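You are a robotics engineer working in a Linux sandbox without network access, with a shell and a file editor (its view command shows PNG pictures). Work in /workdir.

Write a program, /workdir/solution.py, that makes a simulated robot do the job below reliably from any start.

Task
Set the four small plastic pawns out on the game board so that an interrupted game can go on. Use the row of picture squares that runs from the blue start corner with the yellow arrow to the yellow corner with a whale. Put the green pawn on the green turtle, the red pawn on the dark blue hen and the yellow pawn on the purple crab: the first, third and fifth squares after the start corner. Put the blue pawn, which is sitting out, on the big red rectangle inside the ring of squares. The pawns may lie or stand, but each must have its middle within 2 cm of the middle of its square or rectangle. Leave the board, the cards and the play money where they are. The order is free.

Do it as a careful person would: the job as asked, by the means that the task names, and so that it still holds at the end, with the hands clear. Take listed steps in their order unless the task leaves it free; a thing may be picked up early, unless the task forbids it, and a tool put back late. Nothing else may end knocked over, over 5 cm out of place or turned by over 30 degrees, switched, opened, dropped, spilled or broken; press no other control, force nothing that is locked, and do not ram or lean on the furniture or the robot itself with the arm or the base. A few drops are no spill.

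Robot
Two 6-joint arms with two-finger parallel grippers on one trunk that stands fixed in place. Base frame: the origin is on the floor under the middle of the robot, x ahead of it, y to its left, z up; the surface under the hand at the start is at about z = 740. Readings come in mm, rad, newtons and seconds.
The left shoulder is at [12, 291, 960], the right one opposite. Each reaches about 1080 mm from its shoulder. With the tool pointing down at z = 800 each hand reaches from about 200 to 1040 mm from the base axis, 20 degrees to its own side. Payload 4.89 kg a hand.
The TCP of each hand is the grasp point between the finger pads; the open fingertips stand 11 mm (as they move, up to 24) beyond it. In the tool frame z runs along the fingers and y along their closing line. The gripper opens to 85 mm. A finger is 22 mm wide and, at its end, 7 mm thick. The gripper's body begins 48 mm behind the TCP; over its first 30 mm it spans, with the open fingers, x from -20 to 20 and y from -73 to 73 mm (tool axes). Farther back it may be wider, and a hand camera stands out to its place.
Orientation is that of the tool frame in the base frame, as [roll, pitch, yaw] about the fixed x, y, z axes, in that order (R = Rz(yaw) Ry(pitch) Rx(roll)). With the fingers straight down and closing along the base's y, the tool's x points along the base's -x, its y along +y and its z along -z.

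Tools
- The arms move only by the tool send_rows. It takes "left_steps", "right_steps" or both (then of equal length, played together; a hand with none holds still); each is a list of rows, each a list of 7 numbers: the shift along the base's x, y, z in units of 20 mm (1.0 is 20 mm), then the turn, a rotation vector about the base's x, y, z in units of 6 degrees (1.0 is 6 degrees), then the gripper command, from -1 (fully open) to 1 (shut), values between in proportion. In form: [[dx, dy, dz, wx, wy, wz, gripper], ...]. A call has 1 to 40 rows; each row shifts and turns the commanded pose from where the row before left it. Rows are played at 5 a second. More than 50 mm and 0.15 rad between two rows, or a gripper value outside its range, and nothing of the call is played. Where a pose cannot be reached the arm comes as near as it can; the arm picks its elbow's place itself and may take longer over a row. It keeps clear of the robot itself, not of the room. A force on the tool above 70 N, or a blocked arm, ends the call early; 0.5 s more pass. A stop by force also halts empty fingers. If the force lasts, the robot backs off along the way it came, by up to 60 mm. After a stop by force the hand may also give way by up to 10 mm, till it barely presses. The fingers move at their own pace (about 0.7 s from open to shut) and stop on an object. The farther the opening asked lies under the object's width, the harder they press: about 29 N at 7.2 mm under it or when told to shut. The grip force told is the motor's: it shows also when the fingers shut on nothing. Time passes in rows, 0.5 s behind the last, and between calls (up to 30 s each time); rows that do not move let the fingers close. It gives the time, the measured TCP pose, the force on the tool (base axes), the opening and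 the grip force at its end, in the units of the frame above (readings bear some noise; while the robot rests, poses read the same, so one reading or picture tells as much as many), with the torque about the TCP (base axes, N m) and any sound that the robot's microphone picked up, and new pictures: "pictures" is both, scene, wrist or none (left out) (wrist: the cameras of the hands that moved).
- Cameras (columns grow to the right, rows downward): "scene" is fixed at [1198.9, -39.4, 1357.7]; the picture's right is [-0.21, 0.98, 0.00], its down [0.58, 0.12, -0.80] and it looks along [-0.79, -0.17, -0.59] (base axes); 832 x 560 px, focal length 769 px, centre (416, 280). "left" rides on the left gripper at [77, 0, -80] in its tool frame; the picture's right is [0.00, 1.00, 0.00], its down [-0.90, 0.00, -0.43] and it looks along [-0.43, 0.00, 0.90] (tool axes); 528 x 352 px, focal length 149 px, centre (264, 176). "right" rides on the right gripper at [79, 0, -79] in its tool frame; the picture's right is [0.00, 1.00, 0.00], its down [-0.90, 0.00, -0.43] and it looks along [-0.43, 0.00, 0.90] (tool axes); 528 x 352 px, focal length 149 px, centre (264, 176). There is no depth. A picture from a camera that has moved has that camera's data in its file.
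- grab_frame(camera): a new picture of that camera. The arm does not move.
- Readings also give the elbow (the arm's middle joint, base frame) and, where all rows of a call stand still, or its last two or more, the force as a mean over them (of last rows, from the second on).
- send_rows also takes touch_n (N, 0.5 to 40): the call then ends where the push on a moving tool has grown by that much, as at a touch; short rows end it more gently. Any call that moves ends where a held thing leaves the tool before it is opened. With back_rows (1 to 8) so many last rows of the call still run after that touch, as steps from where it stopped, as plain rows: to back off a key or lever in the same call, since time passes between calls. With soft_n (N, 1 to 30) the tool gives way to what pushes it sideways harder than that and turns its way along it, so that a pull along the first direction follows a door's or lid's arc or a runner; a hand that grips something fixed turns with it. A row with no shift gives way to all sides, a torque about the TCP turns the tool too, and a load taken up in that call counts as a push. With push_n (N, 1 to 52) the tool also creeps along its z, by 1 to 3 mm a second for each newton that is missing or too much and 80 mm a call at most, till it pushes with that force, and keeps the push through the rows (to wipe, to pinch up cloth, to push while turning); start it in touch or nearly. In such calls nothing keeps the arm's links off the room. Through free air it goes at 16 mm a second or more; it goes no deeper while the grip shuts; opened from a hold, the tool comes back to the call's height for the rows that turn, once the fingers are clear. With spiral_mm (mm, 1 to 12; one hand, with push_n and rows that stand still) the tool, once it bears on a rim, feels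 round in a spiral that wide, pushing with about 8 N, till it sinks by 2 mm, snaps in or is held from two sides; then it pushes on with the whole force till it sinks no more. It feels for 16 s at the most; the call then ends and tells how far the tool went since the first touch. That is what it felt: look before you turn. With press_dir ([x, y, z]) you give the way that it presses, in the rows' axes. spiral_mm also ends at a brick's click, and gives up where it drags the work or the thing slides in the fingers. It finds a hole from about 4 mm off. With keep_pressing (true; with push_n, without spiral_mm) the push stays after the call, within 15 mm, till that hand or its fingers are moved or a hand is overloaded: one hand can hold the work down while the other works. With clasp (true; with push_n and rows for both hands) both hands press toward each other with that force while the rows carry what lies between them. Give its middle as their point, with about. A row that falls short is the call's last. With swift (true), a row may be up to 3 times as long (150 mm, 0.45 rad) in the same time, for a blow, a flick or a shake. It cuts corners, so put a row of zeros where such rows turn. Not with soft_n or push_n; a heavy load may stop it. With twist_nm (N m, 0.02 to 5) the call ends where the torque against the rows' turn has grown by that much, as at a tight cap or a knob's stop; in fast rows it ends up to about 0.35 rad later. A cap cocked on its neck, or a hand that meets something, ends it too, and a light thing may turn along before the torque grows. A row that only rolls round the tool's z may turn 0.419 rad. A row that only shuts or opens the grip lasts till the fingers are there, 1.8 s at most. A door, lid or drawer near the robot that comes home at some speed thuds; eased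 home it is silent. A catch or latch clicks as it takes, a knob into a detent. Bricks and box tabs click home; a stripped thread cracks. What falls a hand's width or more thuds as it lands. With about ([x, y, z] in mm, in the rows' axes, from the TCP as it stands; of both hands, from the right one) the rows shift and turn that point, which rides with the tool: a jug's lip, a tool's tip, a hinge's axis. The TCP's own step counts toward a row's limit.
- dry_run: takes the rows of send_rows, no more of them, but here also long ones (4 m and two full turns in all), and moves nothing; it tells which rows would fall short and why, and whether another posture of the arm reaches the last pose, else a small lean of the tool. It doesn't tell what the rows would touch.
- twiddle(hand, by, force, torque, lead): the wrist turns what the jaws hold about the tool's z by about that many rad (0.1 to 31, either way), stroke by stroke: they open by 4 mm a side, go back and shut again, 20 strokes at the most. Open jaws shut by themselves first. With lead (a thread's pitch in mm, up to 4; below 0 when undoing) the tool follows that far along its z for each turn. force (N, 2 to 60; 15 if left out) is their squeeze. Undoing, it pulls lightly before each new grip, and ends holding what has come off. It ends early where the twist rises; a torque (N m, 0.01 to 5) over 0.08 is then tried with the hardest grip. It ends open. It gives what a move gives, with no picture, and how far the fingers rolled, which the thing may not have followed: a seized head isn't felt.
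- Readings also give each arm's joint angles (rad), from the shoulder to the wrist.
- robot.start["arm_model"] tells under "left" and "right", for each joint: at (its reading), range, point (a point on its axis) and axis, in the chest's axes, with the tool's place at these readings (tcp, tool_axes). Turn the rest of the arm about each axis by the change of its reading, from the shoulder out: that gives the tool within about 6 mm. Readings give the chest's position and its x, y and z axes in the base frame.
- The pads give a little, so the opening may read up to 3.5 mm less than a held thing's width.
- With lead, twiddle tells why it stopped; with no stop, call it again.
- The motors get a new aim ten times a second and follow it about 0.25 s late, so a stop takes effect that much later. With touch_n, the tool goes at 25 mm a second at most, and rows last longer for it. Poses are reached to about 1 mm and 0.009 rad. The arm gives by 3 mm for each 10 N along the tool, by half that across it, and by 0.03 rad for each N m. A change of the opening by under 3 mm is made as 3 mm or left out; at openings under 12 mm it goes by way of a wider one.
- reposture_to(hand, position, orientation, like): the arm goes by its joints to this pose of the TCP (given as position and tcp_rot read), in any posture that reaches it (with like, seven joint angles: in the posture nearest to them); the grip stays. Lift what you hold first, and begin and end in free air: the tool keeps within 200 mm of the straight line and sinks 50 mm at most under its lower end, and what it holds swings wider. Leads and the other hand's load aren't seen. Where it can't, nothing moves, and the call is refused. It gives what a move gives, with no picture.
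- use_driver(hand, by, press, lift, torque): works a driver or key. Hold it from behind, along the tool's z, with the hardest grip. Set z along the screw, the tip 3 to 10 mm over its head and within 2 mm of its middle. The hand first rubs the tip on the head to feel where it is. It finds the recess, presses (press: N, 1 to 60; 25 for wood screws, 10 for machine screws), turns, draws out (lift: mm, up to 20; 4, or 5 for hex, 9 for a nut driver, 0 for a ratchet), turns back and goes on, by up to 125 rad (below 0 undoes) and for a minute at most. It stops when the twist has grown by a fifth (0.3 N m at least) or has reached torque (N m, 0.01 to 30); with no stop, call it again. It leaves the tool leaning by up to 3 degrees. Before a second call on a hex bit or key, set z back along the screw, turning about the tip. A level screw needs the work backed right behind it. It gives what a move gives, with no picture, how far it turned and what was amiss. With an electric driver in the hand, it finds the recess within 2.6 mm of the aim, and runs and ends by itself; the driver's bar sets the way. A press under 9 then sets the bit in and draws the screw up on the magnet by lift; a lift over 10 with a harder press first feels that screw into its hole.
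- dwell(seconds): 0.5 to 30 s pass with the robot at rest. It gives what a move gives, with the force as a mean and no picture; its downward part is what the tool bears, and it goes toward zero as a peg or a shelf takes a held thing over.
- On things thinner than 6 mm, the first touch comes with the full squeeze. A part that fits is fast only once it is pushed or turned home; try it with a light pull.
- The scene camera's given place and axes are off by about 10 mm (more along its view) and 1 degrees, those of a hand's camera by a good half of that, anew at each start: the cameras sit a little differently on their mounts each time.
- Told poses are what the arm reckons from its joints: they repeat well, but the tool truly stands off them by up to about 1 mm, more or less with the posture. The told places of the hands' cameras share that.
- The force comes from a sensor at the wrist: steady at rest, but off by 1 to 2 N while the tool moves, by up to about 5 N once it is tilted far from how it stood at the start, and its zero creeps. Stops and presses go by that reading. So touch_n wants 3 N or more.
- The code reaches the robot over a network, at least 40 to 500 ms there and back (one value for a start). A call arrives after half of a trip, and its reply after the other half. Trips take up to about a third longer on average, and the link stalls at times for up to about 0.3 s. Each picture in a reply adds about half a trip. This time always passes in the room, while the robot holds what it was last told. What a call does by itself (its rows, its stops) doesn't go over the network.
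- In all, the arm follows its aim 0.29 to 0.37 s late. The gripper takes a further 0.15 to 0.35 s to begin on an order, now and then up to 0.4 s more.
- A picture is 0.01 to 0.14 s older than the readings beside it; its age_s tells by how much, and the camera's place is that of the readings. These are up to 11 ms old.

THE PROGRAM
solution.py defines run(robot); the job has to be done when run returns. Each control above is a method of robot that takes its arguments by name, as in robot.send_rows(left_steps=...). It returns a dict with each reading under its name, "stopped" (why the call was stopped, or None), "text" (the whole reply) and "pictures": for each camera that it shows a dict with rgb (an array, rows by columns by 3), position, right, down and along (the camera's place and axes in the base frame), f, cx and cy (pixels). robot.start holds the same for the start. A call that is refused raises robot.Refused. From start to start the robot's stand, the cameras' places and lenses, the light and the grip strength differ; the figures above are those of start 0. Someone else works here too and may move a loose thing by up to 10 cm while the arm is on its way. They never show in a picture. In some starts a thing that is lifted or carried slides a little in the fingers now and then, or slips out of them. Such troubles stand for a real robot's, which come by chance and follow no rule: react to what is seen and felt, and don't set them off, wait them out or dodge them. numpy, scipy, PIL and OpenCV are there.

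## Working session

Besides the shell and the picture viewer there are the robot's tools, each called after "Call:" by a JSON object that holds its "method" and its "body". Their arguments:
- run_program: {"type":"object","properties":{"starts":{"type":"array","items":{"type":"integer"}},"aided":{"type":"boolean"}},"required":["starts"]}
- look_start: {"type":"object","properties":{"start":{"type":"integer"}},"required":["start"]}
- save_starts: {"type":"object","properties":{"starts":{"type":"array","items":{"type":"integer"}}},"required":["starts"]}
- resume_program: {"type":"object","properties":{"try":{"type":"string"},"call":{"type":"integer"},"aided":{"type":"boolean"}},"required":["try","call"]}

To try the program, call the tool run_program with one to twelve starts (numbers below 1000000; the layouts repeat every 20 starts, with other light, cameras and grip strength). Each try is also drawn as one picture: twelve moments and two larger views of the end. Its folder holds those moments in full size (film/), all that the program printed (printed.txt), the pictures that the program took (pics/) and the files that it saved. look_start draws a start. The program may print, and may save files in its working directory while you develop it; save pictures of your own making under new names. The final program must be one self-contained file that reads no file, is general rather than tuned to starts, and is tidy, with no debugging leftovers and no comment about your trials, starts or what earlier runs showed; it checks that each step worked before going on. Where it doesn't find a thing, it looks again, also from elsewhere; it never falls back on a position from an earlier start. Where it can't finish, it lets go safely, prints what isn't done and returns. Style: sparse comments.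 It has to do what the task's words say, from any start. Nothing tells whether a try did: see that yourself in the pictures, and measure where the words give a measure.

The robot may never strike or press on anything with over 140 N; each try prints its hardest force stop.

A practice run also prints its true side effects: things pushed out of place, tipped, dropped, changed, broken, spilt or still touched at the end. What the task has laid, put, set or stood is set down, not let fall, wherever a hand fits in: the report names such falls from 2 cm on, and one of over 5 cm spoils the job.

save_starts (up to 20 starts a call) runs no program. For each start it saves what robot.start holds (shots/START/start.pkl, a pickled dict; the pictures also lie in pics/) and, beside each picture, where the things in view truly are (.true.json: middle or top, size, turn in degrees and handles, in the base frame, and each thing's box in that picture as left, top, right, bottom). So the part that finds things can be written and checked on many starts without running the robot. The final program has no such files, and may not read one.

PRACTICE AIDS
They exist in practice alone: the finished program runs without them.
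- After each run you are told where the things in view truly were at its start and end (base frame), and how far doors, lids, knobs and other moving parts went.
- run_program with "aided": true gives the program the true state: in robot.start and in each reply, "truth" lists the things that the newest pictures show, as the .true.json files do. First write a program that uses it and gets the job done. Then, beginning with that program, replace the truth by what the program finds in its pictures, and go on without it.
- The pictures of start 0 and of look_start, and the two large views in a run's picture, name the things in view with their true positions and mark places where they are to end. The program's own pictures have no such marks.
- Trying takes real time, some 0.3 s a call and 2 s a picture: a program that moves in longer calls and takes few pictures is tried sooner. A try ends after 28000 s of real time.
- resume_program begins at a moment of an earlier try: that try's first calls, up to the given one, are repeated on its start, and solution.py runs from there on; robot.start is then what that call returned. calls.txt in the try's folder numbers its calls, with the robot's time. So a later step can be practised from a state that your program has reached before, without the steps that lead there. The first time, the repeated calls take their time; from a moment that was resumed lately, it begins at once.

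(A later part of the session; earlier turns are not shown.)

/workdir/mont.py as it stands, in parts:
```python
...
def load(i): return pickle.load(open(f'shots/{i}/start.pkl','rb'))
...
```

Call:
{"method": "run_program", "body": {"starts": [0,19,6]}}

```text
start 0: the program ran to its end; ended at 170 s after 81 calls; force stops 0; side effects: none; picture: runs/006_start0/film.png
truly, at the start (base frame, mm): green pawn middle [705.0, -372.0, 745.0], turned -90.0 degrees; turtle square top [495.0, -127.0, 741.0], turned -90.0 degrees; red pawn middle [580.0, -257.0, 745.0], turned -90.0 degrees; dark blue hen square top [495.0, -46.0, 741.0], turned -90.0 degrees; yellow pawn middle [755.0, -272.0, 745.0], turned -90.0 degrees; purple crab square top [495.0, 38.0, 741.0], turned -90.0 degrees; blue pawn middle [635.0, -312.0, 745.0], turned -90.0 degrees; red card field top [609.0, -75.0, 741.0], turned -90.0 degrees; rule leaflet middle [532.0, -463.0, 740.0], its own corners [[589.0, -510.0, 740.0], [589.0, -498.0, 741.0], [472.0, -493.0, 741.0], [471.0, -504.0, 741.0]], 56% lying open; yellow house token middle [439.0, -496.0, 746.0], turned -116.0 degrees; purple house token middle [456.0, -500.0, 740.0], turned -43.0 degrees; red house token middle [452.0, -505.0, 741.0], turned -110.0 degrees; red house token middle [443.0, -497.0, 744.0], turned -38.0 degrees; red house token middle [436.0, -510.0, 740.0], turned 148.0 degrees; yellow house token middle [433.0, -491.0, 741.0], turned -146.0 degrees; green house token middle [435.0, -487.0, 740.0], turned -135.0 degrees
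truly, at the end (base frame, mm): green pawn middle [494.0, -125.0, 746.0], turned -98.0 degrees; turtle square top [495.0, -127.0, 741.0], turned -90.0 degrees; red pawn middle [496.0, -44.0, 746.0], turned -119.0 degrees; dark blue hen square top [495.0, -46.0, 741.0], turned -90.0 degrees; yellow pawn middle [496.0, 40.0, 746.0], turned -92.0 degrees; purple crab square top [495.0, 38.0, 741.0], turned -90.0 degrees; blue pawn middle [609.0, -74.0, 746.0], turned -89.0 degrees; red card field top [609.0, -74.0, 741.0], turned -90.0 degrees; game board middle [621.0, 0.0, 741.0], its own corners [[461.0, 200.0, 740.0], [461.0, -201.0, 743.0], [780.0, -201.0, 746.0], [780.0, 200.0, 749.0]], 100% lying open; blue-backed brown snail card middle [407.0, -56.0, 744.0], its own corners [[367.0, -41.0, 744.0], [380.0, -89.0, 744.0], [448.0, -71.0, 744.0], [435.0, -23.0, 744.0]], 100% lying open; blue-backed golden pheasant card middle [407.0, -53.0, 745.0], its own corners [[369.0, -33.0, 745.0], [376.0, -83.0, 745.0], [445.0, -73.0, 745.0], [438.0, -23.0, 745.0]], 100% lying open; blue-backed green carp card middle [407.0, -48.0, 745.0], its own corners [[371.0, -25.0, 745.0], [374.0, -75.0, 745.0], [444.0, -71.0, 745.0], [441.0, -21.0, 745.0]], 100% lying open; blue-backed grey heron card middle [407.0, -44.0, 744.0], its own corners [[376.0, -14.0, 744.0], [369.0, -64.0, 744.0], [439.0, -74.0, 744.0], [446.0, -24.0, 744.0]], 100% lying open; blue-backed golden carp card middle [404.0, -52.0, 746.0], its own corners [[366.0, -34.0, 746.0], [374.0, -83.0, 746.0], [443.0, -71.0, 746.0], [435.0, -21.0, 746.0]], 100% lying open; blue-backed green snail card middle [405.0, -42.0, 742.0], its own corners [[372.0, -15.0, 742.0], [369.0, -65.0, 742.0], [439.0, -69.0, 742.0], [442.0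, -20.0, 742.0]], 100% lying open; blue-backed yellow fish card middle [403.0, -59.0, 742.0], its own corners [[365.0, -39.0, 742.0], [372.0, -89.0, 742.0], [442.0, -79.0, 742.0], [435.0, -29.0, 742.0]], 100% lying open
yellow pawn: 1.3 mm from the middle of its place
red pawn: 2.2 mm from the middle of its place
green pawn: 1.1 mm from the middle of its place
blue pawn: 0.8 mm from the middle of its place
yellow pawn: 1.9 mm from the middle of its place
red pawn: 1.9 mm from the middle of its place
green pawn: 0.9 mm from the middle of its place
blue pawn: 0.6 mm from the middle of its place
All four pawns are in place.

start 19: the program ran to its end; ended at 204 s after 115 calls; force stops 0; side effects: none; picture: runs/006_start19/film.png
truly, at the start (base frame, mm): green pawn middle [755.0, -372.0, 745.0], turned -90.0 degrees; turtle square top [545.0, -126.0, 741.0], turned -90.0 degrees; red pawn middle [630.0, -257.0, 745.0], turned -90.0 degrees; dark blue hen square top [545.0, -46.0, 741.0], turned -90.0 degrees; yellow pawn middle [805.0, -272.0, 745.0], turned -90.0 degrees; purple crab square top [545.0, 39.0, 741.0], turned -90.0 degrees; blue pawn middle [685.0, -312.0, 745.0], turned -90.0 degrees; red card field top [659.0, -74.0, 741.0], turned -90.0 degrees; yellow-backed silver whale card middle [453.0, 53.0, 746.0], its own corners [[417.0, 77.0, 746.0], [420.0, 27.0, 746.0], [490.0, 30.0, 746.0], [487.0, 80.0, 746.0]], 100% lying open; yellow-backed white egret card middle [453.0, 53.0, 745.0], its own corners [[417.0, 76.0, 745.0], [420.0, 26.0, 745.0], [490.0, 31.0, 745.0], [487.0, 81.0, 745.0]], 100% lying open; yellow-backed red crane card middle [452.0, 52.0, 745.0], its own corners [[417.0, 76.0, 745.0], [418.0, 26.0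, 745.0], [488.0, 29.0, 745.0], [487.0, 79.0, 745.0]], 100% lying open; yellow-backed golden moth card middle [450.0, 54.0, 744.0], its own corners [[414.0, 77.0, 744.0], [417.0, 27.0, 744.0], [487.0, 30.0, 744.0], [484.0, 80.0, 744.0]], 100% lying open; yellow-backed speckled hen card middle [451.0, 51.0, 744.0], its own corners [[416.0, 75.0, 744.0], [417.0, 25.0, 744.0], [487.0, 26.0, 744.0], [486.0, 76.0, 744.0]], 100% lying open; yellow-backed starfish card middle [456.0, 48.0, 742.0], its own corners [[422.0, 74.0, 742.0], [421.0, 24.0, 742.0], [491.0, 21.0, 742.0], [492.0, 71.0, 742.0]], 100% lying open; yellow-backed night moth card middle [450.0, 54.0, 743.0], its own corners [[412.0, 75.0, 743.0], [417.0, 25.0, 743.0], [487.0, 32.0, 743.0], [482.0, 82.0, 743.0]], 100% lying open; yellow-backed dark blue hen card middle [455.0, 47.0, 741.0], its own corners [[422.0, 74.0, 741.0], [419.0, 24.0, 741.0], [489.0, 19.0, 741.0], [492.0, 69.0, 741.0]], 100% lying open
truly, at the end (base frame, mm): green pawn middle [544.0, -127.0, 746.0], turned -92.0 degrees; turtle square top [546.0, -126.0, 741.0], turned -90.0 degrees; red pawn middle [545.0, -46.0, 746.0], turned -98.0 degrees; dark blue hen square top [546.0, -46.0, 741.0], turned -90.0 degrees; yellow pawn middle [546.0, 38.0, 746.0], turned -88.0 degrees; purple crab square top [546.0, 39.0, 741.0], turned -90.0 degrees; blue pawn middle [659.0, -75.0, 746.0], turned -72.0 degrees; red card field top [660.0, -74.0, 741.0], turned -90.0 degrees; game board middle [671.0, 0.0, 741.0], its own corners [[511.0, 200.0, 740.0], [512.0, -201.0, 743.0], [831.0, -200.0, 746.0], [830.0, 200.0, 749.0]], 100% lying open; blue-backed brown snail card middle [458.0, -56.0, 744.0], its own corners [[417.0, -41.0, 744.0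], [430.0, -89.0, 744.0], [498.0, -71.0, 744.0], [485.0, -23.0, 744.0]], 100% lying open; blue-backed golden pheasant card middle [457.0, -53.0, 745.0], its own corners [[419.0, -33.0, 745.0], [426.0, -83.0, 745.0], [495.0, -73.0, 745.0], [488.0, -23.0, 745.0]], 100% lying open; blue-backed green carp card middle [458.0, -48.0, 745.0], its own corners [[421.0, -25.0, 745.0], [424.0, -75.0, 745.0], [494.0, -71.0, 745.0], [491.0, -21.0, 745.0]], 100% lying open; blue-backed grey heron card middle [458.0, -44.0, 744.0], its own corners [[426.0, -14.0, 744.0], [419.0, -64.0, 744.0], [489.0, -74.0, 744.0], [496.0, -24.0, 744.0]], 100% lying open; blue-backed golden carp card middle [455.0, -52.0, 746.0], its own corners [[416.0, -33.0, 746.0], [424.0, -83.0, 746.0], [493.0, -71.0, 746.0], [485.0, -21.0, 746.0]], 100% lying open; blue-backed green snail card middle [456.0, -42.0, 742.0], its own corners [[422.0, -15.0, 742.0], [419.0, -64.0, 742.0], [489.0, -69.0, 742.0], [492.0, -20.0, 742.0]], 100% lying open; blue-backed yellow fish card middle [454.0, -59.0, 742.0], its own corners [[415.0, -39.0, 742.0], [422.0, -89.0, 742.0], [492.0, -79.0, 742.0], [485.0, -29.0, 742.0]], 100% lying open
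yellow pawn: 2.6 mm from the middle of its place
red pawn: 0.8 mm from the middle of its place
green pawn: 0.7 mm from the middle of its place
blue pawn: 0.8 mm from the middle of its place
yellow pawn: 1.7 mm from the middle of its place
red pawn: 0.8 mm from the middle of its place
green pawn: 0.5 mm from the middle of its place
blue pawn: 0.7 mm from the middle of its place
All four pawns are in place.

start 6: the program ran to its end; ended at 157 s after 81 calls; force stops 0; side effects: none; picture: runs/006_start6/film.png
truly, at the start (base frame, mm): green pawn middle [705.0, -372.0, 745.0], turned -90.0 degrees; turtle square top [495.0, -126.0, 741.0], turned -90.0 degrees; red pawn middle [580.0, -257.0, 745.0], turned -90.0 degrees; dark blue hen square top [495.0, -46.0, 741.0], turned -90.0 degrees; yellow pawn middle [755.0, -272.0, 745.0], turned -90.0 degrees; purple crab square top [495.0, 39.0, 741.0], turned -90.0 degrees; blue pawn middle [635.0, -312.0, 745.0], turned -90.0 degrees; red card field top [609.0, -74.0, 741.0], turned -90.0 degrees; rule leaflet middle [532.0, -463.0, 740.0], its own corners [[589.0, -509.0, 740.0], [590.0, -498.0, 741.0], [472.0, -493.0, 741.0], [471.0, -504.0, 741.0]], 56% lying open; yellow house token middle [439.0, -496.0, 746.0], turned -116.0 degrees; purple house token middle [456.0, -500.0, 740.0], turned -43.0 degrees; red house token middle [452.0, -505.0, 741.0], turned -110.0 degrees; game board middle [621.0, -1.0, 741.0], its own corners [[461.0, 200.0, 740.0], [461.0, -201.0, 743.0], [780.0, -201.0, 746.0], [780.0, 200.0, 749.0]], 100% lying open; yellow house token middle [433.0, -491.0, 741.0], turned -146.0 degrees; red house token middle [436.0, -510.0, 740.0], turned 148.0 degrees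; green play note middle [390.0, -450.0, 742.0], its own corners [[351.0, -460.0, 743.0], [421.0, -475.0, 742.0], [429.0, -440.0, 744.0], [359.0, -425.0, 742.0]], 100% lying open
truly, at the end (base frame, mm): green pawn middle [491.0, -126.0, 746.0], turned -149.0 degrees; turtle square top [495.0, -126.0, 741.0], turned -90.0 degrees; red pawn middle [495.0, -45.0, 746.0], turned -90.0 degrees; dark blue hen square top [495.0, -46.0, 741.0], turned -90.0 degrees; yellow pawn middle [495.0, 38.0, 746.0], turned -87.0 degrees; purple crab square top [495.0, 39.0, 741.0], turned -90.0 degrees; blue pawn middle [607.0, -75.0, 746.0], turned -73.0 degrees; red card field top [609.0, -74.0, 741.0], turned -90.0 degrees; game board middle [621.0, 0.0, 741.0], its own corners [[461.0, 200.0, 740.0], [461.0, -201.0, 743.0], [780.0, -201.0, 746.0], [780.0, 200.0, 749.0]], 100% lying open; blue-backed brown snail card middle [408.0, -56.0, 744.0], its own corners [[367.0, -41.0, 744.0], [380.0, -89.0, 744.0], [448.0, -71.0, 744.0], [435.0, -23.0, 744.0]], 100% lying open; blue-backed golden pheasant card middle [407.0, -53.0, 745.0], its own corners [[369.0, -33.0, 745.0], [376.0, -83.0, 745.0], [445.0, -73.0, 745.0], [438.0, -23.0, 745.0]], 100% lying open; blue-backed green carp card middle [408.0, -48.0, 745.0], its own corners [[371.0, -25.0, 745.0], [374.0, -75.0, 745.0], [444.0, -71.0, 745.0], [441.0, -21.0, 745.0]], 100% lying open; blue-backed grey heron card middle [408.0, -44.0, 744.0], its own corners [[376.0, -14.0, 744.0], [369.0, -64.0, 744.0], [439.0, -74.0, 744.0], [446.0, -24.0, 744.0]], 100% lying open; blue-backed golden carp card middle [405.0, -52.0, 746.0], its own corners [[366.0, -33.0, 746.0], [374.0, -83.0, 746.0], [443.0, -71.0, 746.0], [435.0, -21.0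, 746.0]], 100% lying open; blue-backed green snail card middle [406.0, -42.0, 742.0], its own corners [[372.0, -15.0, 742.0], [369.0, -64.0, 742.0], [439.0, -69.0, 742.0], [442.0, -20.0, 742.0]], 100% lying open; blue-backed yellow fish card middle [404.0, -59.0, 742.0], its own corners [[365.0, -39.0, 742.0], [372.0, -89.0, 742.0], [442.0, -79.0, 742.0], [435.0, -29.0, 742.0]], 100% lying open
yellow pawn: 1.0 mm from the middle of its place
red pawn: 0.5 mm from the middle of its place
green pawn: 0.7 mm from the middle of its place
blue pawn: 1.4 mm from the middle of its place
yellow pawn: 1.2 mm from the middle of its place
red pawn: 0.9 mm from the middle of its place
green pawn: 3.4 mm from the middle of its place
blue pawn: 1.2 mm from the middle of its place
All four pawns are in place.
```

View /workdir/runs/006_start6/film.png

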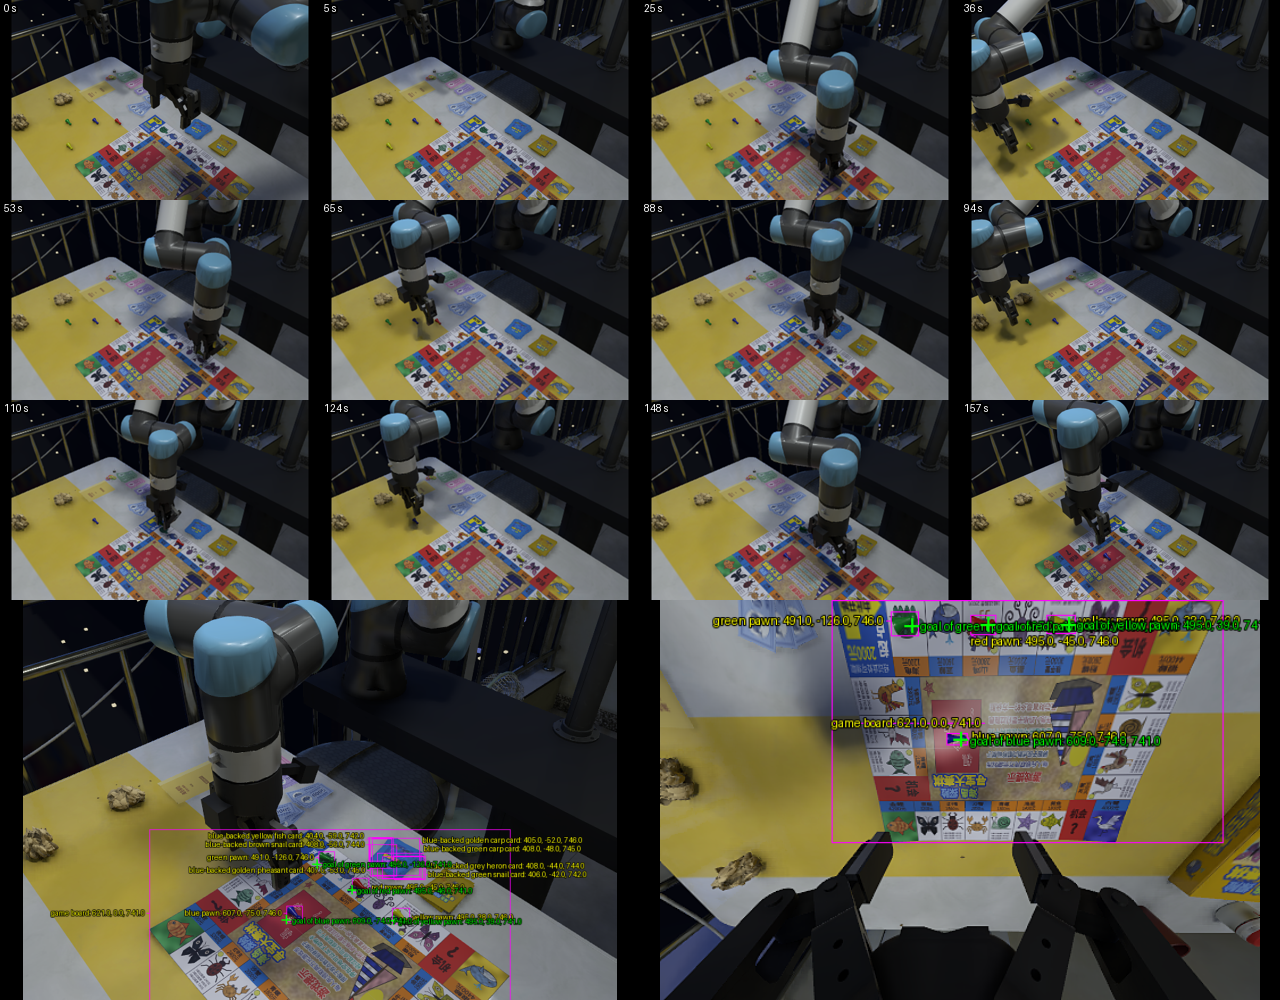

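```bash
cd /workdir; cp main.py good1.py; python - <<'E'
import pickle,glob
for f in sorted(glob.glob('runs/003*/log.pkl')):
    log=pickle.load(open(f,'rb'))
    for col in ('green','red','yellow','blue'):
        last=max([k for k,(t,s) in enumerate(log) if t=='check '+col],default=None)
        if last is None: continue
        print(f[9:15],col,[(int(s['t']),*map(int,t['centre'][:2]),int(t['yaw'])) for _,s in log[last:] for t in s['truth'] if t['name']==col+' pawn'][::3])
E
```

```text
start1 green [(66, 546, -174, -94), (77, 546, -174, -94), (95, 546, -174, -93), (115, 546, -174, -89), (136, 546, -174, -89), (149, 546, -174, -89), (166, 546, -174, -89)]
start1 red [(136, 545, -98, -66), (149, 545, -98, -66), (166, 545, -98, -66)]
start1 yellow [(89, 545, -10, -94), (101, 545, -10, -94), (119, 545, -11, -94), (139, 545, -11, -94), (161, 545, -11, -94)]
start1 blue [(161, 660, -124, -84)]
start2 green [(62, 544, -125, -100), (73, 544, -125, -100), (91, 544, -125, -97), (112, 544, -124, -95), (132, 544, -124, -91), (145, 544, -124, -91), (161, 544, -124, -91)]
start2 red [(85, 546, -46, -67), (97, 546, -46, -67), (115, 546, -45, -87), (135, 547, -45, -89), (157, 547, -45, -89)]
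start2 yellow [(132, 546, 40, -87), (145, 546, 40, -87), (161, 546, 40, -87)]
start2 blue [(157, 661, -74, -86)]
start3 red [(57, 495, -44, -134), (68, 495, -44, -134), (86, 494, -43, -91), (107, 494, -43, -93), (125, 495, -44, -93), (136, 495, -44, -93), (143, 495, -44, -93)]
start3 yellow [(80, 495, 39, -94), (93, 495, 39, -94), (109, 494, 39, -94), (127, 494, 38, -94), (137, 494, 38, -94)]
start3 blue [(125, 609, -73, -80), (136, 609, -73, -80), (143, 609, -73, -80)]
start4 green [(143, 546, -176, -80), (153, 546, -176, -80), (169, 546, -176, -80)]
start4 red [(165, 545, -95, -94)]
start4 yellow [(94, 545, -11, -92), (108, 545, -11, -92), (126, 545, -11, -92), (145, 545, -10, -93), (165, 546, -10, -93)]
start4 blue [(67, 659, -121, -101), (80, 659, -121, -101), (101, 659, -121, -101), (124, 659, -121, -99), (143, 659, -120, -100), (153, 659, -120, -100), (169, 659, -120, -100)]
```

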